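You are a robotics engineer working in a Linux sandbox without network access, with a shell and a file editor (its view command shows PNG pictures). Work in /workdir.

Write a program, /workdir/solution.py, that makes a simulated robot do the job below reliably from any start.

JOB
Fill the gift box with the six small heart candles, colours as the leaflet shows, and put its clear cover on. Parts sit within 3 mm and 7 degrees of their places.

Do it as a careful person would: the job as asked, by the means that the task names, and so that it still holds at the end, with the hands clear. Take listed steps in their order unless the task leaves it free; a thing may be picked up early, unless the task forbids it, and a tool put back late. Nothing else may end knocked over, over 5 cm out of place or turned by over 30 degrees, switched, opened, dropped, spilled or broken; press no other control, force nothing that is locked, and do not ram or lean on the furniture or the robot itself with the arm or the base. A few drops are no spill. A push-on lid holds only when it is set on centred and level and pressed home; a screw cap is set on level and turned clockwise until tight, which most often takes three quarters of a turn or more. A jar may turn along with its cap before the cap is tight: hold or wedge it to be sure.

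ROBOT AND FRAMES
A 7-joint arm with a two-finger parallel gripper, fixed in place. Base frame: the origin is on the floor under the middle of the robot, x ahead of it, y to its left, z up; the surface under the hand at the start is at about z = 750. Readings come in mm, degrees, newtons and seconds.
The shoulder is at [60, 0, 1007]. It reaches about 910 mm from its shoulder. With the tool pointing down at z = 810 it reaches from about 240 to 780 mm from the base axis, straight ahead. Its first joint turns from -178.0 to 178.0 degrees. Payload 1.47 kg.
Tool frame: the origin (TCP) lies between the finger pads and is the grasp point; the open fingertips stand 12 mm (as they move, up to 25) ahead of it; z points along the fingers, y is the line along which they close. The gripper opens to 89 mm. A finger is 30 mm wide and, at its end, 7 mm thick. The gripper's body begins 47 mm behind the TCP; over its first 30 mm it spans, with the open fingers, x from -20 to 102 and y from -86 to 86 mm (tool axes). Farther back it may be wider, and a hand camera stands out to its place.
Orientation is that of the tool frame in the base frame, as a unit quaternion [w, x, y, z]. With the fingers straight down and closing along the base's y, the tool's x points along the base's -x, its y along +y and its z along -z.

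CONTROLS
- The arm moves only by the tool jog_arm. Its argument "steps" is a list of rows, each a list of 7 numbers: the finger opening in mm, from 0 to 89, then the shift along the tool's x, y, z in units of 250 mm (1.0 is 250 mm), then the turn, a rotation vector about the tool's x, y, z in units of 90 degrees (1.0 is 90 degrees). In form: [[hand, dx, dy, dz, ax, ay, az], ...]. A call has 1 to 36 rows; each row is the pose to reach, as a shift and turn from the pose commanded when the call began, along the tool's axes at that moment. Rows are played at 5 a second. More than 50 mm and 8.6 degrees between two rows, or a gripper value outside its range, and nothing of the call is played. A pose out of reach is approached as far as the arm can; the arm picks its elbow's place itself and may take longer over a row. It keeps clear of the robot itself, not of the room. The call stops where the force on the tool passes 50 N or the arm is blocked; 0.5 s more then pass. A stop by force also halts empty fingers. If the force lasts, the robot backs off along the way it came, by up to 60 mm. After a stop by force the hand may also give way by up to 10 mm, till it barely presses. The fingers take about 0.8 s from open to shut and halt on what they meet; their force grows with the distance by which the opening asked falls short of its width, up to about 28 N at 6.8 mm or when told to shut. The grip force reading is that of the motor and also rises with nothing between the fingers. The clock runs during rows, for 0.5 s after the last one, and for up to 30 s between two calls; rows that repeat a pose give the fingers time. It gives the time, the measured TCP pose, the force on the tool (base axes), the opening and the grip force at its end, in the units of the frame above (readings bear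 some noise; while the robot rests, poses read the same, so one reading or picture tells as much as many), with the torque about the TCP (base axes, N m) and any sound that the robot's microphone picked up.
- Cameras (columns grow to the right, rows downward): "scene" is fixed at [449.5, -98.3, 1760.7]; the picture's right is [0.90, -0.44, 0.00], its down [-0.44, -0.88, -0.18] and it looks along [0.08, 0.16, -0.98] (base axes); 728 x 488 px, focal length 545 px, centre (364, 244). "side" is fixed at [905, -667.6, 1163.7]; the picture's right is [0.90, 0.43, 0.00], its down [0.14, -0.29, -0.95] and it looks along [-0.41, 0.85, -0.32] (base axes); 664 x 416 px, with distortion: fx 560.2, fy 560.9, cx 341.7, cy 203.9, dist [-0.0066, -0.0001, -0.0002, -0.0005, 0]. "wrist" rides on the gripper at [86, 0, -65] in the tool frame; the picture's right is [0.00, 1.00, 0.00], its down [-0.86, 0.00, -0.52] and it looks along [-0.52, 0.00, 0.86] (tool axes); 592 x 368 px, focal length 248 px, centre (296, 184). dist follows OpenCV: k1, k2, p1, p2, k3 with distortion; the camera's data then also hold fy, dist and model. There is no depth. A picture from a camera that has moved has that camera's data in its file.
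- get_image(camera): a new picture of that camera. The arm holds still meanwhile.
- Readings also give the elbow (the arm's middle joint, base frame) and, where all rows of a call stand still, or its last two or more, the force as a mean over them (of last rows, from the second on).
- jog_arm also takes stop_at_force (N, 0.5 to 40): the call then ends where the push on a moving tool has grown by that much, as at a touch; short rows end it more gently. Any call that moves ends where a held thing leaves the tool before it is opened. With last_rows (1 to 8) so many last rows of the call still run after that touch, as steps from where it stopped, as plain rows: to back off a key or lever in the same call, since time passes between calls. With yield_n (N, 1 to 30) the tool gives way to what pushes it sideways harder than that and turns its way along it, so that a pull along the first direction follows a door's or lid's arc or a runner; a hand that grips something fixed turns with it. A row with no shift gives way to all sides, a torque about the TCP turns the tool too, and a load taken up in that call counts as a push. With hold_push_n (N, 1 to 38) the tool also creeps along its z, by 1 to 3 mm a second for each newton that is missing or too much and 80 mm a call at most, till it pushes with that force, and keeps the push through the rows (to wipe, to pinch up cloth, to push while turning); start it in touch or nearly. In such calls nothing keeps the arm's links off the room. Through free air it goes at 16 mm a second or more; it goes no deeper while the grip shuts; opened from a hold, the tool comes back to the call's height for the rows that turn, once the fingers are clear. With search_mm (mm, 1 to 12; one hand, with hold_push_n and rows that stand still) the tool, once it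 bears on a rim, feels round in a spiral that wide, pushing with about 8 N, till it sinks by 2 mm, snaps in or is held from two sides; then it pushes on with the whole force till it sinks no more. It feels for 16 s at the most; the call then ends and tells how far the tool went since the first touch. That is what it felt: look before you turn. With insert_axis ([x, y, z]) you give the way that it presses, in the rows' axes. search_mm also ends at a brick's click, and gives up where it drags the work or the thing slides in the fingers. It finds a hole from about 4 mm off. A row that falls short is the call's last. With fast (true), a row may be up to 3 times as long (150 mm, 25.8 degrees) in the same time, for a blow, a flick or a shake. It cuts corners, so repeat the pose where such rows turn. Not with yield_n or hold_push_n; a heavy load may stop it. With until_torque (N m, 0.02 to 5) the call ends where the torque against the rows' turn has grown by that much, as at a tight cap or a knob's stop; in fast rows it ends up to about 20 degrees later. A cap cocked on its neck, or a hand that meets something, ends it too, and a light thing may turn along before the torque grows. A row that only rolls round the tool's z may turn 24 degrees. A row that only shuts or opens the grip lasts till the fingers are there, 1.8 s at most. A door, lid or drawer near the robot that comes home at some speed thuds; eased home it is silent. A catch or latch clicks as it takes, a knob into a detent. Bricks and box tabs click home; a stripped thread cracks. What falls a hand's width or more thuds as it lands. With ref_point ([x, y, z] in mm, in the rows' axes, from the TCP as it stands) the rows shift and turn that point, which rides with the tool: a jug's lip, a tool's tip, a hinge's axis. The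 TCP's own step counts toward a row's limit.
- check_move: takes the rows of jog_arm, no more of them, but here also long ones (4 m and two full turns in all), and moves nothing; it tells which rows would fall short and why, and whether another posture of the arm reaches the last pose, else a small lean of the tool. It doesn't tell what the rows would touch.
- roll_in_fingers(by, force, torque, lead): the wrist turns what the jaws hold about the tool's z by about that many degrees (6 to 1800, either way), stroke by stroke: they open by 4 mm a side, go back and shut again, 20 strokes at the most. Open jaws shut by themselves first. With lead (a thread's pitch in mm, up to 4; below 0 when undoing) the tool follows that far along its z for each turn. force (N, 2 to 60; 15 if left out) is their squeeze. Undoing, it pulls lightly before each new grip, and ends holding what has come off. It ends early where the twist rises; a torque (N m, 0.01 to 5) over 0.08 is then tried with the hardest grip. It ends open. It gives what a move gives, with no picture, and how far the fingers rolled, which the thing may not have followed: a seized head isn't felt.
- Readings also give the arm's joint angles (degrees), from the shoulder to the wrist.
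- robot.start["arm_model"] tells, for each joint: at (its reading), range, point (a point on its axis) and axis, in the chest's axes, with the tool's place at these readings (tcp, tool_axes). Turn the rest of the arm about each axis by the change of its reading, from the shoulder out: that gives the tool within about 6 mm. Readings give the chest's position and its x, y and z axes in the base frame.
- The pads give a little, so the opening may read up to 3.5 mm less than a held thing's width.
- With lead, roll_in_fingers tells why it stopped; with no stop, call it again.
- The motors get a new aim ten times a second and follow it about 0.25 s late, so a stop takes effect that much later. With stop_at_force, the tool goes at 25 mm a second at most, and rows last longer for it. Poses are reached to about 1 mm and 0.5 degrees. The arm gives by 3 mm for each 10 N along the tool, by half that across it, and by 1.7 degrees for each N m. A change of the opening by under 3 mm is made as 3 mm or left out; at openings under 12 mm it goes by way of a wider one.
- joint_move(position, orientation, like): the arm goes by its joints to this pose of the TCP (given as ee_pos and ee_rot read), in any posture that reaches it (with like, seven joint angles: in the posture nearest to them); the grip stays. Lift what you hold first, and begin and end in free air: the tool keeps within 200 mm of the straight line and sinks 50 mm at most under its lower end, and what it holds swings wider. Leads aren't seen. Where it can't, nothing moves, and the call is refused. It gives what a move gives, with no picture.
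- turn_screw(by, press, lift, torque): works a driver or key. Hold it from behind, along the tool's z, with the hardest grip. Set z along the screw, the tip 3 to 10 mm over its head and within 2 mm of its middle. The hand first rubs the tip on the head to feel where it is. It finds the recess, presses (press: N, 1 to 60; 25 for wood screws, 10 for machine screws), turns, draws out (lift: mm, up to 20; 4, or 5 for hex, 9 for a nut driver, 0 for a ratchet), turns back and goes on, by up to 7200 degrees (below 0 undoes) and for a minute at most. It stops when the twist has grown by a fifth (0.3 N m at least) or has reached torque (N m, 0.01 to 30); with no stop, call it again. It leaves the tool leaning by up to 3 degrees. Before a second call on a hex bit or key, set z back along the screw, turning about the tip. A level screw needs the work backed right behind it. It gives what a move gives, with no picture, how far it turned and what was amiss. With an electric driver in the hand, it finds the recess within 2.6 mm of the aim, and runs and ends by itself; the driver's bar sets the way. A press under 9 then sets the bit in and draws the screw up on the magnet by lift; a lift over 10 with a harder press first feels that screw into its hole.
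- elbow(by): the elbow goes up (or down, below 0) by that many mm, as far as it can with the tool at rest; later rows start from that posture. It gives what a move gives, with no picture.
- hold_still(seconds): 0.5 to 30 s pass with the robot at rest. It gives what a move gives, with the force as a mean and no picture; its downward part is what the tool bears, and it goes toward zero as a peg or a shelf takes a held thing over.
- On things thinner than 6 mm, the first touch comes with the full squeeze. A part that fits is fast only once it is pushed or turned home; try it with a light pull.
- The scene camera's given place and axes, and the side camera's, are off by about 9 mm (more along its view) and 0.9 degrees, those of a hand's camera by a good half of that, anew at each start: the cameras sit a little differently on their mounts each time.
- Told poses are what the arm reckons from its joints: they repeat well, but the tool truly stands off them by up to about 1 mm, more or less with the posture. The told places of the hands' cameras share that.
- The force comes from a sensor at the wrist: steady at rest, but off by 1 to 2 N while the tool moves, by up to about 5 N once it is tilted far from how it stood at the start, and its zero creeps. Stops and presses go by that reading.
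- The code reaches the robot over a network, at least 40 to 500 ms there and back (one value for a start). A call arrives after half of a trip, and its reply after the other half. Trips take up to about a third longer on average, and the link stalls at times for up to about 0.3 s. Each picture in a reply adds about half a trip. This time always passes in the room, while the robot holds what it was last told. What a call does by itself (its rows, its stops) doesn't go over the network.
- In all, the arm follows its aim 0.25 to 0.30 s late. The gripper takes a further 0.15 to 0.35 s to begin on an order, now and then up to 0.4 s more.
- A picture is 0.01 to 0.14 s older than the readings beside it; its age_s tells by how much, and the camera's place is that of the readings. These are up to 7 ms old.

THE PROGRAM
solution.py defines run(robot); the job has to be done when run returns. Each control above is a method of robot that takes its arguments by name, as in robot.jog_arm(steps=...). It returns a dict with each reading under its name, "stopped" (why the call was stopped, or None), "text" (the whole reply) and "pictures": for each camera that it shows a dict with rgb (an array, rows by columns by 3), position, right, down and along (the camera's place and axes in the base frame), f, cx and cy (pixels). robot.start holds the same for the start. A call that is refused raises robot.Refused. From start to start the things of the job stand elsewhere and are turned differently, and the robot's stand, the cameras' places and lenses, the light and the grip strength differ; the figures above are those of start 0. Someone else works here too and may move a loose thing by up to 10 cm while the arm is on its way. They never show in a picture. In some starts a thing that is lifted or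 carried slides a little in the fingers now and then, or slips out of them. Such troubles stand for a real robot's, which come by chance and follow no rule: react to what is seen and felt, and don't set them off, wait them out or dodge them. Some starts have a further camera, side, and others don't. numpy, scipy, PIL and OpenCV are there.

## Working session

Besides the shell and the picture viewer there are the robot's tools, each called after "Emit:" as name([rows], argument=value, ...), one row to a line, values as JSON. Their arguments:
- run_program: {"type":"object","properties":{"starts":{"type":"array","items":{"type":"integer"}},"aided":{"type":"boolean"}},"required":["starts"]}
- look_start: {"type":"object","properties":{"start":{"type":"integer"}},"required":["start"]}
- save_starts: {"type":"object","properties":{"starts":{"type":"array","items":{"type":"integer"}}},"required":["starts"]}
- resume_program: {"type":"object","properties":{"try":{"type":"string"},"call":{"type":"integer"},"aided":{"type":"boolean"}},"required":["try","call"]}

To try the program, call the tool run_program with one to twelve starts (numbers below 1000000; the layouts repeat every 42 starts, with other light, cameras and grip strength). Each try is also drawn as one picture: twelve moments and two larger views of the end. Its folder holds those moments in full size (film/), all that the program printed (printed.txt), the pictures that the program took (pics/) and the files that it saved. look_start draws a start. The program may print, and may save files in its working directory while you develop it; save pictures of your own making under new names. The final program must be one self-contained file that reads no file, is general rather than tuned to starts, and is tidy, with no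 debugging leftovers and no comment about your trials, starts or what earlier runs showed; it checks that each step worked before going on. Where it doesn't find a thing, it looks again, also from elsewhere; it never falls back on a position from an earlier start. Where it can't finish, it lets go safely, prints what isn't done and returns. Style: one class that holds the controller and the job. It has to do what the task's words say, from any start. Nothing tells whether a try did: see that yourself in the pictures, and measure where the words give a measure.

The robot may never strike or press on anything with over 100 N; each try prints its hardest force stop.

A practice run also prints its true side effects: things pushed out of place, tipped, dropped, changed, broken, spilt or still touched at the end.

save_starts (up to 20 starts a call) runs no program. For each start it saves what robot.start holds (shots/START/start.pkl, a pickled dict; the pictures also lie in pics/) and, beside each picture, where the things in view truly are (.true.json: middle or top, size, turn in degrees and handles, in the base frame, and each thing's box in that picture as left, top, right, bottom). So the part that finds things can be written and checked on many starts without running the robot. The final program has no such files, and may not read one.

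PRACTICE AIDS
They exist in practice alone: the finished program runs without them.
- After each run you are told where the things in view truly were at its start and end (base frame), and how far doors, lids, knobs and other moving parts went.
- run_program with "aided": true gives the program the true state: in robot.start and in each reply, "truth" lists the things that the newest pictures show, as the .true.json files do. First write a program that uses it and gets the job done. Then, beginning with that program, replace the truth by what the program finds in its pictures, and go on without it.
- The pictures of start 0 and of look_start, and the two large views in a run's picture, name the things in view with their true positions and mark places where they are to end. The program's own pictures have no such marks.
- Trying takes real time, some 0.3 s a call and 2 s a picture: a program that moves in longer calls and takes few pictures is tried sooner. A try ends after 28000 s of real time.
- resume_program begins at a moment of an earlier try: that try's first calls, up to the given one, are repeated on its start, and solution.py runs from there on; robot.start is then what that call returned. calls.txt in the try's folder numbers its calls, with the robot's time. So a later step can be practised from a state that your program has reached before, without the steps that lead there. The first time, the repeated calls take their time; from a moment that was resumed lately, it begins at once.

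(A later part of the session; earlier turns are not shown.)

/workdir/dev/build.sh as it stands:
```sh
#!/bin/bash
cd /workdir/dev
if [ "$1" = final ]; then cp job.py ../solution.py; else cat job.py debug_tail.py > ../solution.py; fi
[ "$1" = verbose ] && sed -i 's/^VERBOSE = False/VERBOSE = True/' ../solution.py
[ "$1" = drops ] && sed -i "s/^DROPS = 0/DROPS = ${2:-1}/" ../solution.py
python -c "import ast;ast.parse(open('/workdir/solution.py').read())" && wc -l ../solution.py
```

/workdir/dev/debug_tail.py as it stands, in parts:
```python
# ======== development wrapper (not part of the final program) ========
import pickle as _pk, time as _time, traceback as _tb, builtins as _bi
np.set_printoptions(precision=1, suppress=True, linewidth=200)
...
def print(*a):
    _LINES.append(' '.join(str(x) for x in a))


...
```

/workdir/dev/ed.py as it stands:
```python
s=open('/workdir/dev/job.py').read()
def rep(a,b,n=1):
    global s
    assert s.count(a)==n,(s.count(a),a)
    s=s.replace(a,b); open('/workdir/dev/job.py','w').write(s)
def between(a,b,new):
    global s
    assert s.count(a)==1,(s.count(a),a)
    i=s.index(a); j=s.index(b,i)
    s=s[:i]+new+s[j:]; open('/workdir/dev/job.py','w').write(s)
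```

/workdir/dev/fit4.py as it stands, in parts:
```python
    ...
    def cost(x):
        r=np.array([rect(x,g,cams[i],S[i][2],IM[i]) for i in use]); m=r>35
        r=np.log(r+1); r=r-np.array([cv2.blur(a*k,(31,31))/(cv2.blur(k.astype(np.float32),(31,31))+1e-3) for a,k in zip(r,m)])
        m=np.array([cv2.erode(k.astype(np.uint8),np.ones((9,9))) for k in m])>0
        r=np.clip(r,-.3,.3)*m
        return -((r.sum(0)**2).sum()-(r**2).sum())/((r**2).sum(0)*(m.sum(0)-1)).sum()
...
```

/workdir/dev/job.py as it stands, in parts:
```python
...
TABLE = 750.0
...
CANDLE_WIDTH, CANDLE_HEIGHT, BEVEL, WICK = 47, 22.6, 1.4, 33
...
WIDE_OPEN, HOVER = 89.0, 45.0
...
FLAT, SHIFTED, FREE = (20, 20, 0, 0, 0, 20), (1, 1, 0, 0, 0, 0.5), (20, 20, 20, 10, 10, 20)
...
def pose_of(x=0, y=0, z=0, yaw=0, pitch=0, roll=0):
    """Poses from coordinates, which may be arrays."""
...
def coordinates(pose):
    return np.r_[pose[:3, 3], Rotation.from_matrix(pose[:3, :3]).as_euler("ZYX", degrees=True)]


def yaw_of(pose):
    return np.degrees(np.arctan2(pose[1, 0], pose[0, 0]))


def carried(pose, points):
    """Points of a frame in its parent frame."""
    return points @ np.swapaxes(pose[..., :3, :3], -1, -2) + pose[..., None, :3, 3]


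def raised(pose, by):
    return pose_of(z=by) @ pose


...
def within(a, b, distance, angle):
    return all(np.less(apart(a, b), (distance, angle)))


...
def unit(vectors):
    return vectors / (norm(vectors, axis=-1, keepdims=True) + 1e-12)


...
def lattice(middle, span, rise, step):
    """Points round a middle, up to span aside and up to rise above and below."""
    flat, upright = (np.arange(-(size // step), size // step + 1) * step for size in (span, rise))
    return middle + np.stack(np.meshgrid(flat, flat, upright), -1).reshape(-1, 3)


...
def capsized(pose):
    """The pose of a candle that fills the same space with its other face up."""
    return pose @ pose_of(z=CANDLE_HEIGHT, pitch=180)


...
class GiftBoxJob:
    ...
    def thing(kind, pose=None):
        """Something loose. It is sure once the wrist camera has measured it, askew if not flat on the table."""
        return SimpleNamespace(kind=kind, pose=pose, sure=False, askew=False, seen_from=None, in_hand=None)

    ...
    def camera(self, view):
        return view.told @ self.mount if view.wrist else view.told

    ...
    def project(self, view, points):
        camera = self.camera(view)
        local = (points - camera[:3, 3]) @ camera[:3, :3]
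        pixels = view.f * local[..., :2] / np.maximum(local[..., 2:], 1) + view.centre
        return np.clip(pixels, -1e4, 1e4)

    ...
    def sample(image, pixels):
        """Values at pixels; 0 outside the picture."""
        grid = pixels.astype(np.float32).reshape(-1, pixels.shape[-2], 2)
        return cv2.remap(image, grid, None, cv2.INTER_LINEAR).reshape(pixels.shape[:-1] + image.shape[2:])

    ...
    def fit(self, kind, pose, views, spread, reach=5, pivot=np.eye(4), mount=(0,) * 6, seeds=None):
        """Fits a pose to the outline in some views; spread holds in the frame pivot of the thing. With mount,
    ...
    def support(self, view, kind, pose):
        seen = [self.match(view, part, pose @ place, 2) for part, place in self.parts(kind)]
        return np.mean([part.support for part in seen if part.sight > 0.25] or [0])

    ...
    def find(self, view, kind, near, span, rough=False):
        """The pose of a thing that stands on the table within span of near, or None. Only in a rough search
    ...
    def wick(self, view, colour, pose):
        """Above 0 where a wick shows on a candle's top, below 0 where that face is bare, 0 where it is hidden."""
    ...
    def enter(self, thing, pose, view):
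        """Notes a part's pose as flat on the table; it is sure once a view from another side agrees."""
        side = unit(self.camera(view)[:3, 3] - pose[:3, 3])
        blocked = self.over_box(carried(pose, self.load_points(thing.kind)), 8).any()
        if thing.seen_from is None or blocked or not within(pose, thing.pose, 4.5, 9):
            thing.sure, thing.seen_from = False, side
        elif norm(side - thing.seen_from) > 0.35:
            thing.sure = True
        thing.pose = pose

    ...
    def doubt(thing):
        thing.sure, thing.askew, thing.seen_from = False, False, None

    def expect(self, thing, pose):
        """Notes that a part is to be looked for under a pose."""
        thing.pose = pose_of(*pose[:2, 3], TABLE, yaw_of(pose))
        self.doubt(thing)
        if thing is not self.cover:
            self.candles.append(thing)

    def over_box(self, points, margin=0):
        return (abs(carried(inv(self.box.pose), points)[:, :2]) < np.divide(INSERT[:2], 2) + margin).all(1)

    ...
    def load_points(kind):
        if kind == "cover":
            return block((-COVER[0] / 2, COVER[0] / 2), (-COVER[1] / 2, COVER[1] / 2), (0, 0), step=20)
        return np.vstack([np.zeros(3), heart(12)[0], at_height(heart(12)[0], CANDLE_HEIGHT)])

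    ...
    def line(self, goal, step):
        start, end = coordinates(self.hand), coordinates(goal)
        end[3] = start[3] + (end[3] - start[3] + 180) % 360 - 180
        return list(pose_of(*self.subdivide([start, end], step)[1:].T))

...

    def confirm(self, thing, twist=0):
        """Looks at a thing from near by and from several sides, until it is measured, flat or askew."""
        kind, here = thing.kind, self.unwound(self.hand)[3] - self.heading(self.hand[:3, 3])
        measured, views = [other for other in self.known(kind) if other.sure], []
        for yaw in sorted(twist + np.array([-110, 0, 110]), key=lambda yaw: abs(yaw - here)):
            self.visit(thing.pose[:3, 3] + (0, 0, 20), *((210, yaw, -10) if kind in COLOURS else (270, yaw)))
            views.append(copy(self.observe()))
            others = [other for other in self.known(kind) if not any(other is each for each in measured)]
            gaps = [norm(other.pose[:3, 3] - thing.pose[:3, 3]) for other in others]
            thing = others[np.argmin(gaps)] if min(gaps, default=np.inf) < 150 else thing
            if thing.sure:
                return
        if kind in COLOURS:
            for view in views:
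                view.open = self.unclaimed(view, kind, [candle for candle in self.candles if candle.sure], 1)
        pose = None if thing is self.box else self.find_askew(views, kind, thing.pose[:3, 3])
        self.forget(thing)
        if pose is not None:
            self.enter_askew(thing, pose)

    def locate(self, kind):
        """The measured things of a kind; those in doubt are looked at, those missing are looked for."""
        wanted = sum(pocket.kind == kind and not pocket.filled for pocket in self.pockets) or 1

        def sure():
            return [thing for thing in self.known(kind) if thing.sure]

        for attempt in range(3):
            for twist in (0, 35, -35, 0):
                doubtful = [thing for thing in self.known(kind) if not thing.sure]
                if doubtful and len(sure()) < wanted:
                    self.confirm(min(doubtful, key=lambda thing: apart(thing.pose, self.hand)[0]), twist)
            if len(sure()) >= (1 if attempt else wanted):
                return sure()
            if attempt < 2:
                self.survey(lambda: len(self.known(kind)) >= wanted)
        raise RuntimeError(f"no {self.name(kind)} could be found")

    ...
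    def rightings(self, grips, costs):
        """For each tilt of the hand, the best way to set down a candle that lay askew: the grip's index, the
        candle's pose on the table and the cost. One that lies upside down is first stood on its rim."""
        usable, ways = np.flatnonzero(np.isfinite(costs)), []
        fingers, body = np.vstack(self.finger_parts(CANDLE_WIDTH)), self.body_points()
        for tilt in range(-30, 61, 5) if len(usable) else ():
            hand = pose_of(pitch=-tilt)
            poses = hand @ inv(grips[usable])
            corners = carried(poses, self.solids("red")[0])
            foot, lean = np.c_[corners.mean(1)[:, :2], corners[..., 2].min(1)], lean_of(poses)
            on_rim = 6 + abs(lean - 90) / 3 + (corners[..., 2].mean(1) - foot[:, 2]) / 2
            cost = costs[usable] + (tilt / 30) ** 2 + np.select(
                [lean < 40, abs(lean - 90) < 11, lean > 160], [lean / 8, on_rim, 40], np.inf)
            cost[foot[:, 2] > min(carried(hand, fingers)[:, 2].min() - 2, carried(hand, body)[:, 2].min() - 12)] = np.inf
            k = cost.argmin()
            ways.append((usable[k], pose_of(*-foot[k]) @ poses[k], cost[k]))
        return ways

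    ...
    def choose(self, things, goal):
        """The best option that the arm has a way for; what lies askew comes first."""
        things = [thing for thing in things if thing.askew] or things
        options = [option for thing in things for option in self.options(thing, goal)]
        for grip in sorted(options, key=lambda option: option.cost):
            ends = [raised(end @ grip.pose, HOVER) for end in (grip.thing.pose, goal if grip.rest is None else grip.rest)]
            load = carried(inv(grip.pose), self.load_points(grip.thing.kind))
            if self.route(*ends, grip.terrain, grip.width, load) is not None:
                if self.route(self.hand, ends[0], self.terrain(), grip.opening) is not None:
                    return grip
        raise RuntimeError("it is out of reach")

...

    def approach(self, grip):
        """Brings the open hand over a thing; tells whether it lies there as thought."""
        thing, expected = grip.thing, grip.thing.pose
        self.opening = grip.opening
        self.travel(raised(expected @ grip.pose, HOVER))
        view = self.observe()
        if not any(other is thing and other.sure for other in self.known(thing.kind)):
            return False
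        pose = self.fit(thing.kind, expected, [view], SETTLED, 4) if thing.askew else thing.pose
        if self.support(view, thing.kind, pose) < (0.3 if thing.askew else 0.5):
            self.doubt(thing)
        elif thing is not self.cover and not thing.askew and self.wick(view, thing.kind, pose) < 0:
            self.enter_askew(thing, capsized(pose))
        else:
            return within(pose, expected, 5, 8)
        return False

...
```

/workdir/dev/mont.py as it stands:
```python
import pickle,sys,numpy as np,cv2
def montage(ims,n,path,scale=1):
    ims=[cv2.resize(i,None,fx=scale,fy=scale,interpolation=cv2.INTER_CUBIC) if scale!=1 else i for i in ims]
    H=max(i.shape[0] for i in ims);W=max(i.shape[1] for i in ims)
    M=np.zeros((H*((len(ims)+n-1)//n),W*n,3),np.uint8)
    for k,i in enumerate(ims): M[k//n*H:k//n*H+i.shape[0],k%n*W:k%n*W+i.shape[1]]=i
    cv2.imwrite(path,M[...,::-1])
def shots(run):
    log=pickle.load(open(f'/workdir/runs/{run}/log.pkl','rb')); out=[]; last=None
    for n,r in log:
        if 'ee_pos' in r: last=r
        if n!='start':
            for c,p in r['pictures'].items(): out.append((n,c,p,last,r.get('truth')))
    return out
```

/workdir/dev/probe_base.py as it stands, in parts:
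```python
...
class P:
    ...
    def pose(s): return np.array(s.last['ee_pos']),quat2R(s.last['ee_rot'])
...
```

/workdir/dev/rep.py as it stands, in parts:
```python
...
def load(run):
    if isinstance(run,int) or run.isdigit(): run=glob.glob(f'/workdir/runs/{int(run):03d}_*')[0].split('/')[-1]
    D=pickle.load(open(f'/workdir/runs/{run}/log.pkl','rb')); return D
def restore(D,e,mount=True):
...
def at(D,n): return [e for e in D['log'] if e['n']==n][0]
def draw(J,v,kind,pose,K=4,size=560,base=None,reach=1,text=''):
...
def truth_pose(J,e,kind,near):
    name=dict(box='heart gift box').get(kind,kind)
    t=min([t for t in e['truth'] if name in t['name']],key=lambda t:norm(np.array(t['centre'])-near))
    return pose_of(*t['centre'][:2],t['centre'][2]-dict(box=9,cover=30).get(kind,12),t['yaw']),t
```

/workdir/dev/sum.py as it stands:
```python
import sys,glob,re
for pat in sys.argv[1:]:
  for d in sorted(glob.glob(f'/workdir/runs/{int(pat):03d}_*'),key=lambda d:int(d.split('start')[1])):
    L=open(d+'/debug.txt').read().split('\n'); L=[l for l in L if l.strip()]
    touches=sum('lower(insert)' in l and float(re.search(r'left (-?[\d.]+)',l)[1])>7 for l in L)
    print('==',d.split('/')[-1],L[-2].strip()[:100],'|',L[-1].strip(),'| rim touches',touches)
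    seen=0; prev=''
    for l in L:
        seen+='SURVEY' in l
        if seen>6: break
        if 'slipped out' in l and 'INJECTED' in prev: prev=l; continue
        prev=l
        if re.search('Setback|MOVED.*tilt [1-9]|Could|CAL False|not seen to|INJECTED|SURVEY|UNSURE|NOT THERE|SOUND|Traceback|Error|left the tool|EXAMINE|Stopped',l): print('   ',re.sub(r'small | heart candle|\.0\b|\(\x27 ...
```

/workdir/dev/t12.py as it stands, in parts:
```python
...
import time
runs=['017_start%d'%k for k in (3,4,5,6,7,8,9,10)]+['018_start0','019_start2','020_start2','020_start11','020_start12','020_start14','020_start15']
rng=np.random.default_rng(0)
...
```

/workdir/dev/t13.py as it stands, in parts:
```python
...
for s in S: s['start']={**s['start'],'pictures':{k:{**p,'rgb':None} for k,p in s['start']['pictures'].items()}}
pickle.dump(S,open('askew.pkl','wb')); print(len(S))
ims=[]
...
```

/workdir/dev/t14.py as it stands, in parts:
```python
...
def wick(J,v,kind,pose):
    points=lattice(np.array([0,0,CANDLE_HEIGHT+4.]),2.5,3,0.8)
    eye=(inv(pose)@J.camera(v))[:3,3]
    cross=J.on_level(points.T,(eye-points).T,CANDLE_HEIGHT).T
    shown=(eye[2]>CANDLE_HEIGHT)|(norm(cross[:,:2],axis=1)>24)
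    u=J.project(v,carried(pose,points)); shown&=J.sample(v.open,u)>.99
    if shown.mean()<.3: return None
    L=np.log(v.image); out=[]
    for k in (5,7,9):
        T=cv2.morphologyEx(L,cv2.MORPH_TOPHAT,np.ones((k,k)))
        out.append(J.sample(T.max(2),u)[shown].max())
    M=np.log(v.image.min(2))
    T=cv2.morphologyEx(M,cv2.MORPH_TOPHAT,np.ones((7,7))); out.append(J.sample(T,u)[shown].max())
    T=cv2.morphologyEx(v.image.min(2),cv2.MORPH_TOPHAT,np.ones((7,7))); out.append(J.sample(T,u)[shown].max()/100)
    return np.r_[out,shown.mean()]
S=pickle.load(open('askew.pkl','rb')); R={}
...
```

```bash
cd /workdir/dev; python - <<'EOF'
s=open('t14.py').read()
a=s.index("    L=np.log(v.image); out=[]"); b=s.index("    return np.r_[out")
s=s[:a]+'''    L=np.log(v.image); out=[]
    I=np.uint8(np.clip(v.image,1,255))
    for k in (7,9,11):
        T=L-np.log(cv2.medianBlur(I,k).astype(np.float32))
        out.append(J.sample(norm(T,axis=2),u)[shown].max())
        out.append(J.sample(np.ptp(T,axis=2),u)[shown].max())
'''+s[b:]
open('t15.py','w').write(s)
EOF
python t15.py
```

```text
018_start0 99 purple bare [0.04 0.02 0.05 0.03 0.06 0.03 1.  ]
018_start0 101 purple bare [0.04 0.02 0.04 0.02 0.04 0.02 1.  ]
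018_start0 104 purple bare [0.04 0.02 0.04 0.02 0.04 0.02 1.  ]
019_start0 262 red wick [0.48 0.26 0.49 0.29 0.5  0.31 1.  ]
019_start0 264 red wick [0.49 0.32 0.6  0.37 0.61 0.38 1.  ]
019_start0 267 red bare [0.19 0.12 0.19 0.12 0.2  0.12 1.  ]
020_start11 326 purple bare [0.06 0.04 0.06 0.05 0.08 0.05 1.  ]
020_start11 328 purple bare [0.12 0.06 0.12 0.06 0.14 0.07 1.  ]
020_start11 331 purple wick [0.6  0.21 0.78 0.25 0.81 0.26 1.  ]
020_start15 184 teal wick [0.38 0.11 0.4  0.12 0.42 0.13 0.65]
020_start15 184 teal bare [0.14 0.14 0.26 0.26 0.35 0.34 1.  ]
020_start15 186 teal bare [0.11 0.06 0.14 0.07 0.13 0.07 1.  ]
020_start15 189 teal wick [0.75 0.3  0.77 0.36 0.76 0.36 1.  ]
020_start15 221 teal bare [0.08 0.03 0.11 0.07 0.12 0.07 1.  ]
020_start15 223 teal wick [0.55 0.12 0.54 0.13 0.57 0.13 1.  ]
020_start15 223 teal bare [0.09 0.08 0.13 0.11 0.16 0.11 0.43]
020_start15 226 teal wick [0.5  0.14 0.52 0.17 0.51 0.17 1.  ]
020_start15 258 teal bare [0.09 0.05 0.12 0.07 0.16 0.1  1.  ]
020_start15 260 teal bare [0.09 0.06 0.14 0.08 0.18 0.1  1.  ]
020_start15 263 teal wick [1.27 0.2  1.26 0.22 1.25 0.22 1.  ]
020_start2 83 purple wick [1.3  0.19 1.56 0.27 1.79 0.28 0.97]
020_start2 83 purple bare [0.99 0.3  1.28 0.33 1.57 0.32 0.9 ]
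020_start2 85 purple bare [0.07 0.04 0.08 0.05 0.1  0.05 1.  ]
020_start2 88 purple wick [0.48 0.07 0.51 0.1  0.55 0.11 1.  ]
('bare', 'purple') 7 min [0.04 0.02 0.04 0.02 0.04 0.02 0.9 ] p10 [0.04 0.02 0.04 0.02 0.04 0.02 0.96] p50 [0.06 0.04 0.06 0.05 0.08 0.05 1.  ] max [0.99 0.3  1.28 0.33 1.57 0.32 1.  ]
('bare', 'red') 1 min [0.19 0.12 0.19 0.12 0.2  0.12 1.  ] p10 [0.19 0.12 0.19 0.12 0.2  0.12 1.  ] p50 [0.19 0.12 0.19 0.12 0.2  0.12 1.  ] max [0.19 0.12 0.19 0.12 0.2  0.12 1.  ]
('bare', 'teal') 6 min [0.08 0.03 0.11 0.07 0.12 0.07 0.43] p10 [0.08 0.04 0.11 0.07 0.13 0.07 0.72] p50 [0.09 0.06 0.14 0.08 0.16 0.1  1.  ] max [0.14 0.14 0.26 0.26 0.35 0.34 1.  ]
('flatbare', 'purple') 50 min [0.02 0.01 0.02 0.01 0.02 0.01 1.  ] p10 [0.03 0.02 0.03 0.02 0.03 0.02 1.  ] p50 [0.1  0.03 0.11 0.04 0.12 0.04 1.  ] max [1.05 0.17 1.17 0.19 1.24 0.2  1.  ]
('flatbare', 'red') 36 min [0.03 0.02 0.04 0.02 0.04 0.02 1.  ] p10 [0.05 0.03 0.06 0.03 0.06 0.03 1.  ] p50 [0.15 0.09 0.16 0.09 0.18 0.1  1.  ] max [1.23 0.55 1.32 0.64 1.37 0.67 1.  ]
('flatbare', 'teal') 38 min [0.02 0.01 0.02 0.02 0.02 0.02 1.  ] p10 [0.04 0.03 0.05 0.03 0.05 0.03 1.  ] p50 [0.12 0.05 0.14 0.06 0.15 0.06 1.  ] max [1.06 0.19 1.14 0.22 1.17 0.25 1.  ]
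('flatwick', 'purple') 50 min [0.24 0.14 0.26 0.16 0.27 0.17 1.  ] p10 [0.37 0.17 0.45 0.21 0.48 0.22 1.  ] p50 [0.66 0.25 0.75 0.3  0.8  0.33 1.  ] max [1.45 0.34 1.48 0.41 1.49 0.43 1.  ]
('flatwick', 'red') 36 min [0.31 0.3  0.46 0.34 0.47 0.34 1.  ] p10 [0.53 0.33 0.68 0.4  0.69 0.42 1.  ] p50 [0.79 0.45 0.94 0.62 1.03 0.7  1.  ] max [1.46 0.7  1.66 0.93 1.68 1.01 1.  ]
('flatwick', 'teal') 38 min [0.28 0.2  0.37 0.21 0.41 0.23 1.  ] p10 [0.45 0.23 0.56 0.28 0.61 0.31 1.  ] p50 [0.72 0.35 0.8  0.42 0.86 0.47 1.  ] max [1.06 0.45 1.16 0.58 1.24 0.61 1.  ]
('wick', 'purple') 39 min [0.1  0.07 0.13 0.1  0.14 0.11 0.97] p10 [0.41 0.1  0.45 0.12 0.46 0.13 1.  ] p50 [0.57 0.23 0.57 0.27 0.58 0.28 1.  ] max [1.3  0.35 1.56 0.38 1.79 0.41 1.  ]
('wick', 'red') 50 min [0.44 0.26 0.46 0.29 0.48 0.31 1.  ] p10 [0.66 0.45 0.75 0.48 0.76 0.5  1.  ] p50 [0.9  0.54 1.01 0.61 1.04 0.62 1.  ] max [1.59 0.72 1.7  0.89 1.72 0.94 1.  ]
('wick', 'teal') 50 min [0.27 0.11 0.35 0.11 0.37 0.12 0.65] p10 [0.4  0.18 0.45 0.22 0.47 0.22 1.  ] p50 [0.61 0.31 0.64 0.36 0.65 0.38 1.  ] max [1.27 0.45 1.26 0.56 1.25 0.62 1.  ]
```

```bash
cd /workdir/dev; python - <<'EOF'
from ed import *
between('''    def wick(self, view, colour, pose):''','''    def way_round''','''    def wick(self, view, colour, pose):
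        """Above 0 where a wick shows on a candle's top, below 0 where that face is bare, 0 where it is hidden.
        From above it breaks the wax's hue; from the side it is a thin pale line."""
        top = pose @ pose_of(z=CANDLE_HEIGHT + 1.5)
        facing = unit(self.camera(view)[:3, 3] - top[:3, 3]) @ top[:3, 2]
        spot = lattice(np.zeros(3), 6.3, 0, 0.7) if facing > 0.65 else lattice(np.array([0, 0, 3]), 2.5, 2.5, 0.8)
        pixels = self.project(view, carried(top, spot[norm(spot[:, :2], axis=1) < 6.5]))
        if facing < -0.15 or self.sample(view.open, pixels).min() < 0.99:
            return 0
        if facing > 0.65:
            shade = self.sample(view.shades[colour], pixels)
            return min(0.7 - shade.min() / max(np.median(shade), 0.1), 0.3)
        lines = cv2.morphologyEx(np.log(view.image), cv2.MORPH_TOPHAT, np.ones((5, 5)))
        return min(self.sample(lines, pixels).max() - 0.2, 0.3)

''')
EOF
cat > t14.py <<'EOF'
from rep import *
np.set_printoptions(precision=2)
S=pickle.load(open('askew.pkl','rb'))
for s in S:
    V=[restore(dict(start=s['start'],table=np.zeros(1)),e) for e in s['es']]
    a,b=(np.array([J.wick(v,s['kind'],p) for J,v in V]) for p in (s['pose'],capsized(s['pose'])))
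    if s['tilt']>60 or a.min()<.1 or b.max()>0: print(s['run'],s['es'][0]['n'],s['kind'],s['tilt'],a,b,'OK' if a.sum()>b.sum() else 'WRONG')
R={}
for r in ['017_start%d'%k for k in (3,4,5,6,7,8,9,10)]+['020_start11','020_start15','020_start2','020_start12','020_start14']:
    D=load(r)
    for e in D['log']:
        if e['step'] not in('approach',) or not e['wrist']: continue
        J,v=restore(D,e)
        for t in e['truth']:
            if 'candle' in t['name'] and t['tilt'] in (0,180) and t['centre'][2]==762 and norm(np.subtract(t['centre'],e['state']['ee_pos'])[:2])<25:
                kind=t['name'].split()[1]; p=pose_of(*t['centre'][:2],750,t['yaw']+t['tilt'])
                p=J.fit(kind,p,[v],FLAT,3); top=p@pose_of(z=24); f=unit(J.camera(v)[:3,3]-top[:3,3])[2]
                R.setdefault((t['tilt'],kind,f>.65),[]).append((J.wick(v,kind,p),f))
for k in sorted(R): A=np.array(R[k]); print(k,len(A),'min',A.min(0),'p10',np.percentile(A,10,0),'p50',np.median(A,0),'max',A.max(0))
EOF
python t14.py
```

```text
018_start0 99 purple 155 [0 0 0] [-0.11 -0.25 -0.24] OK
019_start0 262 red 90 [0.2 0.3 0. ] [0.   0.   0.02] OK
019_start4 160 teal 34 [-0.    0.04  0.28] [0 0 0] OK
020_start11 326 purple 90 [0.  0.  0.3] [-0.15 -0.07  0.  ] OK
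020_start12 407 purple 35 [ 0.16  0.3  -0.08] [0 0 0] OK
020_start14 152 teal 25 [ 0.3   0.15 -0.09] [0 0 0] OK
020_start14 286 purple 33 [-0.06  0.3   0.24] [0 0 0] OK
020_start15 82 purple 0 [ 0.3  0.3 -0.1] [0 0 0] OK
020_start15 184 teal 90 [-0.03  0.    0.3 ] [-0.18 -0.07  0.  ] OK
020_start15 221 teal 90 [0.   0.16 0.22] [-0.15  0.    0.  ] OK
020_start15 258 teal 90 [0.  0.  0.3] [-0.16 -0.14  0.  ] OK
020_start2 83 purple 92 [0.3  0.   0.19] [-0.17 -0.13  0.  ] OK
(0, 'purple', np.True_) 39 min [0.14 0.76] p10 [0.27 0.77] p50 [0.3 0.8] max [0.3  0.87]
(0, 'red', np.True_) 34 min [0.24 0.73] p10 [0.27 0.78] p50 [0.3  0.81] max [0.3  0.87]
(0, 'teal', np.True_) 37 min [0.24 0.75] p10 [0.26 0.77] p50 [0.3 0.8] max [0.3 0.9]
(180, 'purple', np.True_) 2 min [-0.22  0.86] p10 [-0.21  0.87] p50 [-0.14  0.92] max [-0.06  0.98]
(180, 'teal', np.True_) 4 min [-0.27  0.78] p10 [-0.26  0.78] p50 [-0.26  0.88] max [-0.16  0.99]
```

```bash
cd /workdir/dev; python - <<'EOF'
from ed import *
rep('''        return min(self.sample(lines, pixels).max() - 0.2, 0.3)''','''        return np.clip(self.sample(lines, pixels).max() - 0.2, 0, 0.3)''')
rep('''        """Above 0 where a wick shows on a candle's top, below 0 where that face is bare, 0 where it is hidden.
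''','''        """Above 0 where a wick shows on a candle's top, below 0 where that face is plainly bare, else 0.
''')
EOF
python t14.py | head -12; grep -n "coordinates(" job.py; sed -n '/^\[1[0-9][0-9]\]/,/^\[3[0-9][0-9]\]/p' ../runs/020_start12/debug.txt | grep -v "get_image\|joint_move" | cut -c1-200 | head -90
```

```text
018_start0 99 purple 155 [0 0 0] [-0.11 -0.25 -0.24] OK
019_start0 262 red 90 [0.2 0.3 0. ] [0.   0.   0.02] OK
019_start4 160 teal 34 [0.   0.04 0.28] [0 0 0] OK
020_start11 326 purple 90 [0.  0.  0.3] [0. 0. 0.] OK
020_start12 407 purple 35 [ 0.16  0.3  -0.08] [0 0 0] OK
020_start14 152 teal 25 [0.3  0.15 0.  ] [0 0 0] OK
020_start14 286 purple 33 [0.   0.3  0.24] [0 0 0] OK
020_start15 82 purple 0 [ 0.3  0.3 -0.1] [0 0 0] OK
020_start15 184 teal 90 [0.  0.  0.3] [0. 0. 0.] OK
020_start15 221 teal 90 [0.   0.16 0.22] [0. 0. 0.] OK
020_start15 258 teal 90 [0.  0.  0.3] [0. 0. 0.] OK
020_start2 83 purple 92 [0.3  0.   0.19] [0. 0. 0.] OK
58:def coordinates(pose):
814:        values, outward = coordinates(hand), self.heading(hand[:3, 3])
878:        start, end = coordinates(self.hand), coordinates(goal)
[100] CHOOSE purple [ 566.8  346.7 -136.9] grip [37. 90. -5.] stage None 0.2s
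  hover purple[ 566.8  346.8    0.  -137.     0.     0. ] err[ 0.8 -0.2  0. ] yaw-0.0 tilt0
  [104] lower(pick) left 0.3 [-0.3 -0.3]
  held w 46.8 vs plan [-0.3  0.3 -0.7 -0.4  0.1  0.3]
  [109] inhand CHANGE[-0.6  0.1  0.4 -1.5  0.   0.4] sup0.59>0.83 purple [ 1.4 -0.   1.3] yaw2.4 tilt2 | box [ 0.8 -0.8  0.5] yaw0.3 tilt0 0.97
  [112] inhand CHANGE[-0.4  0.5 -0.2 -3.8 -0.1  3.5] sup0.71>0.95 purple [1.5 0.6 1.9] yaw0.7 tilt4 | box [ 0.9 -0.9  0.5] yaw0.3 tilt0 0.94
  [115] inhand same sup0.93>0.93 purple [1.8 1.2 1.9] yaw0.2 tilt1 | box [ 0.9 -0.9  0.5] yaw0.3 tilt0 0.96
  [117] lower(insert) left 11.0 [ 0.3 -0.1]
  [119] inhand same sup0.92>0.92 purple [1.7 1.  1.2] yaw0.4 tilt0 | box [ 0.6 -0.8  0.5] yaw0.2 tilt0 0.99
  [121] lower(insert) left 4.6 [-0.2  0.1]
  [124] SITS True [-0.7 -0.9  0.4] sup0.92/0.68 [ 0.4 -0.6 -0. ] yaw0.5 tilt0 t 242.9
  [128] confirm 2 sure teal[559.4 136.5   0.  163.6   0.    0. ] err[ 0.4 -1.5  0. ] yaw-0.4 tilt0
[128] CHOOSE teal [559.4 136.5 163.6] grip [ 37.7  90.  -10. ] stage None 0.5s
  [131] MOVED small teal heart candle [517.0, 172.0, 762.0] 163.0 tilt 0
  [131] NOT THERE
[131] SURVEY
  [139] confirm 2 sure teal[517.2 171.1   0.  163.3   0.    0. ] err[ 0.2 -0.9  0. ] yaw0.3 tilt0
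[139] CHOOSE teal [517.2 171.1 163.3] grip [ 37.7  90.  -10. ] stage None 0.5s
  hover teal[517.3 170.8   0.  162.8   0.    0. ] err[ 0.3 -1.2  0. ] yaw-0.2 tilt0
  [144] lower(pick) left 1.0 [-0.  -0.3]
  held w 46.8 vs plan [-0.8 -0.4 -1.   0.8 -0.   0.2]
  [149] INJECTED drop 57 before [ 27.6  -9.2  45.6 -36.3]
Setback with the teal candle: it slipped out of the fingers
  [153] MOVED small teal heart candle [696.0, 184.0, 781.0] -91.0 tilt 0
  EXAMINE [153, 155, 158] near [704.7 166.7] ('teal[696.9 183.4  19.4 -91.1   0.5   0.3] err[ 0.8 -0.7  0.4] yaw-0.1 tilt0', 'lean 1', [0.78, 0.84, 0.93]) 2.4s
  [158] confirm 3 other teal[699.5 200.4   0.  -96.3   0.    0. ] err[  3.5  16.4 -19. ] yaw-5.3 tilt0
[158] CHOOSE teal [696.9 183.4 -91.1] grip [26.4  0.   0. ] stage [605.   64.1  20. ] 0.8s
  hover teal[696.9 183.4  19.4 -91.1   0.5   0.3] err[ 0.8 -0.7  0.4] yaw-0.1 tilt0
  [163] lower(pick) left 0.4 [-0.2 -0.1]
  held w 46.1 vs plan [-0.2  0.1 -0.7 -0.2  0.4  0.2]
  [167] lower(put_down) left 12.3 [0.3 0.1]
  [170] MOVED small teal heart candle [605.0, 66.0, 762.0] 20.0 tilt 0
  [174] confirm 2 sure teal[605.4  65.1   0.   20.3   0.    0. ] err[ 0.4 -0.9  0. ] yaw0.3 tilt0
[174] CHOOSE teal [605.4  65.1  20.3] grip [ 37.7  80.  -10. ] stage None 0.6s
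  hover teal[605.3  65.5   0.   19.7   0.    0. ] err[ 0.3 -0.5  0. ] yaw-0.3 tilt0
  [178] lower(pick) left 0.3 [-0.2  0.4]
  held w 46.4 vs plan [ 0.1 -0.8 -0.3  0.4  0.2  0.1]
  [183] inhand CHANGE[-0.7 -0.3 -0.3 -0.7  0.2 -1.2] sup0.70>0.85 teal [ 0.8 -1.   0.2] yaw-0.7 tilt0 | box [ 1.2 -1.1  0.5] yaw0.1 tilt0 0.87
  [186] inhand same sup0.87>0.87 teal [ 0.4 -0.5 -0.3] yaw-0.2 tilt1 | box [ 1.3 -0.8  0.5] yaw0.1 tilt0 0.85
  [188] lower(insert) left 2.7 [1.1 0.2]
  [191] SITS True [0.3 0.4 0.8] sup0.93/0.68 [-0.  -0.4 -0. ] yaw1.0 tilt0 t 386.6
[191] CHOOSE teal [627.6 414.9 104.4] grip [37. 70.  5.] stage None 0.1s
  hover teal[627.9 416.    0.  104.2   0.    0. ] err[-0.1 -1.   0. ] yaw-0.8 tilt0
  [196] lower(pick) left 0.4 [0.7 0. ]
  held w 46.8 vs plan [-0.3  0.4 -0.8 -0.1  0.  -0.1]
  [201] INJECTED drop 95 before [-123.7   46.4   45.8   81.4]
Setback with the teal candle: it slipped out of the fingers
  [205] MOVED small teal heart candle [615.0, 342.0, 764.0] 33.0 tilt 6
  [207] confirm 2 sure teal[613.5 341.    0.   31.6   0.    0. ] err[-1.5 -1.  -2. ] yaw-1.4 tilt6
[207] CHOOSE teal [613.5 341.   31.6] grip [36.1 90.   0. ] stage None 0.1s
  [209] NOT THERE
  [213] confirm 2 sure teal[613.3 341.1   0.   31.4   0.    0. ] err[-1.7 -0.9 -2. ] yaw-1.6 tilt6
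[213] CHOOSE teal [613.3 341.1  31.4] grip [36.1 90.   0. ] stage None 0.1s
  [215] NOT THERE
  [219] confirm 2 sure teal[613.6 341.    0.   31.4   0.    0. ] err[-1.4 -1.  -2. ] yaw-1.6 tilt6
[219] CHOOSE teal [613.6 341.   31.4] grip [36.1 90.   0. ] stage None 0.1s
  [221] NOT THERE
  [225] confirm 2 sure teal[613.1 341.1   0.   31.4   0.    0. ] err[-1.9 -0.9 -2. ] yaw-1.6 tilt6
[225] CHOOSE teal [613.1 341.1  31.4] grip [36.1 90.   0. ] stage None 0.1s
  [227] NOT THERE
  [231] confirm 2 sure teal[613.4 341.    0.   31.6   0.    0. ] err[-1.6 -1.  -2. ] yaw-1.4 tilt6
[231] CHOOSE teal [613.4 341.   31.6] grip [36.1 90.   0. ] stage None 0.1s
  [233] NOT THERE
  [237] confirm 2 sure teal[613.3 341.1   0.   31.3   0.    0. ] err[-1.7 -0.9 -2. ] yaw-1.7 tilt6
[237] CHOOSE teal [613.3 341.1  31.3] grip [36.1 90.   0. ] stage None 0.1s
  [239] NOT THERE
  [243] confirm 2 sure teal[613.6 341.1   0.   31.3   0.    0. ] err[-1.4 -0.9 -2. ] yaw-1.7 tilt6
[243] CHOOSE teal [613.6 341.1  31.3] grip [36.1 90.   0. ] stage None 0.1s
  [245] NOT THERE
  [249] confirm 2 sure teal[613.3 341.3   0.   31.3   0.    0. ] err[-1.7 -0.7 -2. ] yaw-1.7 tilt6
[249] CHOOSE teal [613.3 341.3  31.3] grip [36.1 90.   0. ] stage None 0.1s
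  [251] NOT THERE
  [255] confirm 2 sure teal[613.7 340.8   0.   31.6   0.    0. ] err[-1.3 -1.2 -2. ] yaw-1.4 tilt6
[255] CHOOSE teal [613.7 340.8  31.6] grip [36.1 90.   0. ] stage None 0.1s
  [257] NOT THERE
  [261] confirm 2 sure teal[613.5 341.1   0.   31.4   0.    0. ] err[-1.5 -0.9 -2. ] yaw-1.6 tilt6
[261] CHOOSE teal [613.5 341.1  31.4] grip [36.1 90.   0. ] stage None 0.1s
  [263] NOT THERE
  [267] confirm 2 sure teal[613.4 341.2   0.   31.4   0.    0. ] err[-1.6 -0.8 -2. ] yaw-1.6 tilt6
[267] CHOOSE teal [613.4 341.2  31.4] grip [36.1 90.   0. ] stage None 0.1s
  [269] NOT THERE
  [273] confirm 2 sure teal[613.5 341.    0.   31.4   0.    0. ] err[-1.5 -1.  -2. ] yaw-1.6 tilt6
[273] CHOOSE teal [613.5 341.   31.4] grip [36.1 90.   0. ] stage None 0.1s
  [275] NOT THERE
  [279] confirm 2 sure teal[613.4 340.8   0.   31.3   0.    0. ] err[-1.6 -1.2 -2. ] yaw-1.7 tilt6
[279] CHOOSE teal [613.4 340.8  31.3] grip [36.1 90.   0. ] stage None 0.1s
  [281] NOT THERE
  [285] confirm 2 sure teal[613.3 341.1   0.   31.4   0.    0. ] err[-1.7 -0.9 -2. ] yaw-1.6 tilt6
[285] CHOOSE teal [613.3 341.1  31.4] grip [36.1 90.   0. ] stage None 0.1s
  [287] NOT THERE
```

```bash
cd /workdir/dev; sed -n '/^\[285\]/,/^\[357\]/p' ../runs/020_start12/debug.txt | grep -v "get_image\|joint_move" | cut -c1-200 | head -50; cat > t8.py <<'EOF'
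from rep import *
D=load('020_start12'); ims=[]
for n in (205,207,209,211,213,215):
    e=at(D,n); J,v=restore(D,e)
    p,t=truth_pose(J,e,'teal',np.array([615,342,764])); p[2,3]=750
    f=J.find(v,'teal',p[:3,3],12); g=J.fit('teal',p,[v],FLAT,4)
    print(n,t['centre'],t['tilt'],f is not None and coordinates(f),J.support(v,'teal',g), J.over_box(carried(g,J.load_points('teal')),8).any())
    ims.append(draw(J,v,'teal',g,K=3,size=420,text=str(n)))
montage(ims,3,'v/a.png')
EOF
python t8.py
```

```text
[285] CHOOSE teal [613.3 341.1  31.4] grip [36.1 90.   0. ] stage None 0.1s
  [287] NOT THERE
  [291] confirm 2 sure teal[613.4 341.1   0.   31.5   0.    0. ] err[-1.6 -0.9 -2. ] yaw-1.5 tilt6
[291] CHOOSE teal [613.4 341.1  31.5] grip [36.1 90.   0. ] stage None 0.1s
  [293] NOT THERE
  [297] confirm 2 sure teal[613.4 341.2   0.   31.3   0.    0. ] err[-1.6 -0.8 -2. ] yaw-1.7 tilt6
[297] CHOOSE teal [613.4 341.2  31.3] grip [36.1 90.   0. ] stage None 0.1s
  [299] NOT THERE
  [303] confirm 2 sure teal[613.3 340.9   0.   31.5   0.    0. ] err[-1.7 -1.1 -2. ] yaw-1.5 tilt6
[303] CHOOSE teal [613.3 340.9  31.5] grip [36.1 90.   0. ] stage None 0.1s
  [305] NOT THERE
  [309] confirm 2 sure teal[613.5 341.1   0.   31.4   0.    0. ] err[-1.5 -0.9 -2. ] yaw-1.6 tilt6
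[309] CHOOSE teal [613.5 341.1  31.4] grip [36.1 90.   0. ] stage None 0.1s
  [311] NOT THERE
  [315] confirm 2 sure teal[613.7 341.1   0.   31.5   0.    0. ] err[-1.3 -0.9 -2. ] yaw-1.5 tilt6
[315] CHOOSE teal [613.7 341.1  31.5] grip [36.1 90.   0. ] stage None 0.1s
  [317] NOT THERE
  [321] confirm 2 sure teal[613.3 341.2   0.   32.1   0.    0. ] err[-1.7 -0.8 -2. ] yaw-0.9 tilt6
[321] CHOOSE teal [613.3 341.2  32.1] grip [36.1 90.   0. ] stage None 0.1s
  [323] NOT THERE
  [327] confirm 2 sure teal[613.5 341.2   0.   31.6   0.    0. ] err[-1.5 -0.8 -2. ] yaw-1.4 tilt6
[327] CHOOSE teal [613.5 341.2  31.6] grip [36.1 90.   0. ] stage None 0.1s
  [329] NOT THERE
  [333] confirm 2 sure teal[613.6 341.1   0.   31.4   0.    0. ] err[-1.4 -0.9 -2. ] yaw-1.6 tilt6
[333] CHOOSE teal [613.6 341.1  31.4] grip [36.1 90.   0. ] stage None 0.1s
  [335] NOT THERE
  [339] confirm 2 sure teal[613.3 341.    0.   31.    0.    0. ] err[-1.7 -1.  -2. ] yaw-2.0 tilt6
[339] CHOOSE teal [613.3 341.   31. ] grip [36.1 90.   0. ] stage None 0.1s
  [341] NOT THERE
  [343] confirm 1 sure red[ 387.1  320.     0.  -124.5    0.     0. ] err[ 1.1 -1.   0. ] yaw1.5 tilt0
[343] CHOOSE red [ 387.1  320.  -124.5] grip [36.1 90.   0. ] stage None 0.1s
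  hover red[ 386.8  320.7    0.  -126.3    0.     0. ] err[ 0.8 -0.3  0. ] yaw-0.3 tilt0
  [348] lower(pick) left 0.4 [ 0.3 -0.2]
  held w 46.8 vs plan [ 0.3 -0.5 -0.5 -0.5 -0.1 -0.3]
  [353] INJECTED drop 65 before [-72.3 -58.3  35.8 -21. ]
Setback with the red candle: it slipped out of the fingers
  [357] MOVED small red heart candle [588.0, 222.0, 781.0] -63.0 tilt 0
  EXAMINE [357, 359, 362] near [585.9 239.5] ('red[588.1 221.4  18.9 -62.9   0.7  -2.5] err[ 0.7 -0.5 -0.2] yaw0.1 tilt0', 'lean 3', [0.87, 0.85, 0.89]) 2.5s
  [362] confirm 3 other red[600.9 209.7   0.  -58.1   0.    0. ] err[ 12.9 -12.3 -19. ] yaw4.9 tilt0
[362] CHOOSE red [588.1 221.4 -62.9] grip [26.4 90.   0. ] stage [523.1 145.4 -90. ] 0.9s
  hover red[588.1 221.4  18.9 -62.9   0.7  -2.5] err[ 0.7 -0.5 -0.2] yaw0.1 tilt0
  [366] lower(pick) left -0.2 [ 0.2 -0.1]
  held w 46.8 vs plan [-0.5 -0.3  0.2  0.1  0.3 -0.3]
  [370] lower(put_down) left 12.6 [-0.4  0.9]
  [373] MOVED small red heart candle [523.0, 147.0, 762.0] -95.0 tilt 0
  [377] confirm 2 sure red[523.3 146.1   0.  -95.6   0.    0. ] err[ 0.3 -0.9  0. ] yaw-0.6 tilt0
[377] CHOOSE red [523.3 146.1 -95.6] grip [36.1 90.   0. ] stage None 0.1s
  hover red[523.6 146.1   0.  -94.6   0.    0. ] err[ 0.6 -0.9  0. ] yaw0.4 tilt0
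  [381] lower(pick) left -0.0 [-0.3 -0.1]
  held w 46.8 vs plan [ 0.3  0.1  0.6  0.1 -0.5 -0.1]
205 [615.0, 342.0, 764.0] 6 [616.2 339.7 750.   33.6   0.    0. ] 0.9006594042105512 True
207 [615.0, 342.0, 764.0] 6 [613.5 341.  750.   31.6   0.    0. ] 0.8026722610769329 False
209 [615.0, 342.0, 764.0] 6 [616.4 338.6 750.   31.9   0.    0. ] 0.7927893421802279 True
211 [615.0, 342.0, 764.0] 6 [616.3 339.9 750.   33.6   0.    0. ] 0.8757483013350116 True
213 [615.0, 342.0, 764.0] 6 [613.3 341.1 750.   31.5   0.    0. ] 0.7786189730305682 False
215 [615.0, 342.0, 764.0] 6 [616.5 338.9 750.   31.6   0.    0. ] 0.7955158492710036 True
```

View /workdir/dev/v/a.png

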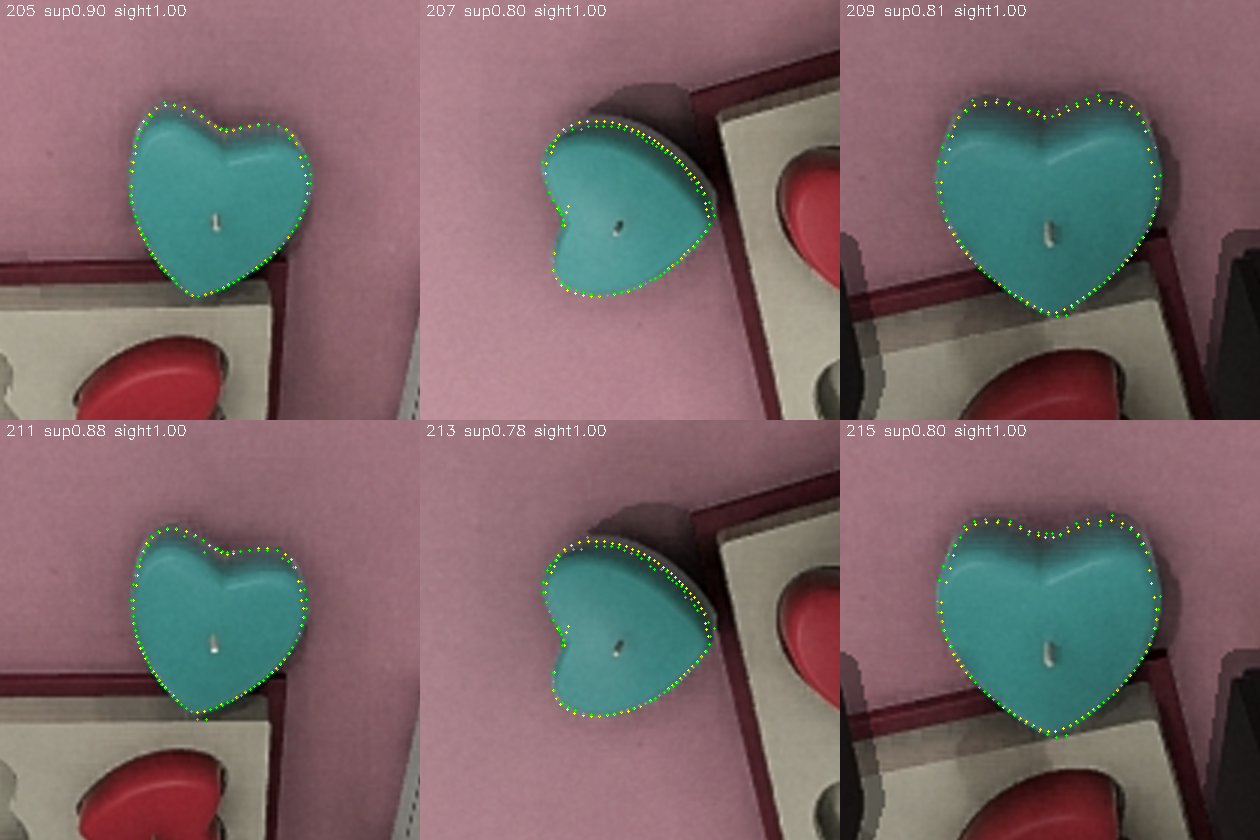

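```bash
cd /workdir/dev; python - <<'EOF'
from ed import *
rep('''        """Something loose. It is sure once the wrist camera has measured it, askew if not flat on the table."""
        return SimpleNamespace(kind=kind, pose=pose, sure=False, askew=False, seen_from=None, in_hand=None)''',
'''        """Something loose. It is sure once the wrist camera has measured it, askew if not flat on the table;
        checks counts how often it had to be looked at closely where it lies."""
        return SimpleNamespace(kind=kind, pose=pose, sure=False, askew=False, seen_from=None, checks=0, in_hand=None)''')
rep('''        """Notes a part's pose as flat on the table; it is sure once a view from another side agrees."""
        side = unit(self.camera(view)[:3, 3] - pose[:3, 3])
        blocked = self.over_box(carried(pose, self.load_points(thing.kind)), 8).any()
        if thing.seen_from is None or blocked or not within(pose, thing.pose, 4.5, 9):''',
'''        """Notes a part's pose as flat on the table. It is sure once a view from another side agrees, unless it
        may lean on the box or has been in doubt too often."""
        side = unit(self.camera(view)[:3, 3] - pose[:3, 3])
        leaning = thing.checks > 3 or self.over_box(carried(pose, self.load_points(thing.kind)), 8).any()
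        if thing.seen_from is None or leaning or not within(pose, thing.pose, 4.5, 9):''')
rep('''        thing.pose = pose_of(*pose[:2, 3], TABLE, yaw_of(pose))
        self.doubt(thing)''','''        thing.pose, thing.checks = pose_of(*pose[:2, 3], TABLE, yaw_of(pose)), 0
        self.doubt(thing)''')
rep('''    def confirm(self, thing, twist=0):''','''    def confirm(self, thing, attempt=0):''')
rep('''        for yaw in sorted(twist + np.array([-110, 0, 110]), key=lambda yaw: abs(yaw - here)):''',
'''        twist = (0, 35, -35)[(attempt + thing.checks) % 3]
        thing.checks += 1
        for yaw in sorted(twist + np.array([-110, 0, 110]), key=lambda yaw: abs(yaw - here)):''')
rep('''            for twist in (0, 35, -35, 0):
                doubtful''','''            for turn in range(4):
                doubtful''')
rep('''self.hand)[0]), twist)''','''self.hand)[0]), turn)''')
EOF
python - <<'EOF'
import re
s=open('/workdir/dev/debug_tail.py').read()
s=s.replace("import pickle as _pk,","import warnings as _w; _w.filterwarnings('ignore', 'Gimbal')\nimport pickle as _pk,")
open('/workdir/dev/debug_tail.py','w').write(s)
s=open('/workdir/dev/sum.py').read()
s=s.replace("'| rim touches',touches)","'| rim touches',touches,'| notthere',sum('NOT THERE' in l for l in L))")
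open('/workdir/dev/sum.py','w').write(s)
EOF
awk 'length>120{print FILENAME": "FNR": "length}' job.py; python sum.py 19 20 | grep ==; ./build.sh
```

```text
job.py: 1107: 121
job.py: 1152: 122
== 019_start0 The box is filled and its cover is on. | calls 406 clock 670.2 cpu 46 | rim touches 6 | notthere 1
== 019_start2 Not done: 6 of the candles, and the cover. | calls 38 clock 78.0 cpu 7 | rim touches 0 | notthere 0
== 019_start4 The box is filled and its cover is on. | calls 354 clock 635.4 cpu 41 | rim touches 2 | notthere 0
== 020_start2 The box is filled and its cover is on. | calls 394 clock 675.6 cpu 51 | rim touches 2 | notthere 0
== 020_start11 The box is filled and its cover is on. | calls 424 clock 775.8 cpu 55 | rim touches 0 | notthere 2
== 020_start12 The box is filled and its cover is on. | calls 547 clock 1073.8 cpu 68 | rim touches 1 | notthere 24
== 020_start13 Not done: 6 of the candles, and the cover. | calls 20 clock 39.1 cpu 5 | rim touches 0 | notthere 0
== 020_start14 The box is filled and its cover is on. | calls 394 clock 726.1 cpu 54 | rim touches 0 | notthere 0
== 020_start15 The box is filled and its cover is on. | calls 461 clock 831.2 cpu 62 | rim touches 1 | notthere 2
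1500 ../solution.py
```

```bash
cd /workdir/dev; python - <<'EOF'
from ed import *
rep('''            cost[foot[:, 2] > min(carried(hand, fingers)[:, 2].min() - 2, carried(hand, body)[:, 2].min() - 12)] = np.inf
''','''            lowest = min(carried(hand, fingers)[:, 2].min() - 2, carried(hand, body)[:, 2].min() - 12)
            cost[foot[:, 2] > lowest] = np.inf
''')
rep('''            ends = [raised(end @ grip.pose, HOVER) for end in (grip.thing.pose, goal if grip.rest is None else grip.rest)]
''','''            target = goal if grip.rest is None else grip.rest
            ends = [raised(end @ grip.pose, HOVER) for end in (grip.thing.pose, target)]
''')
EOF
./build.sh; python -m pyflakes job.py 2>&1 | head
```

```text
1502 ../solution.py
python3.13: No module named pyflakes
```

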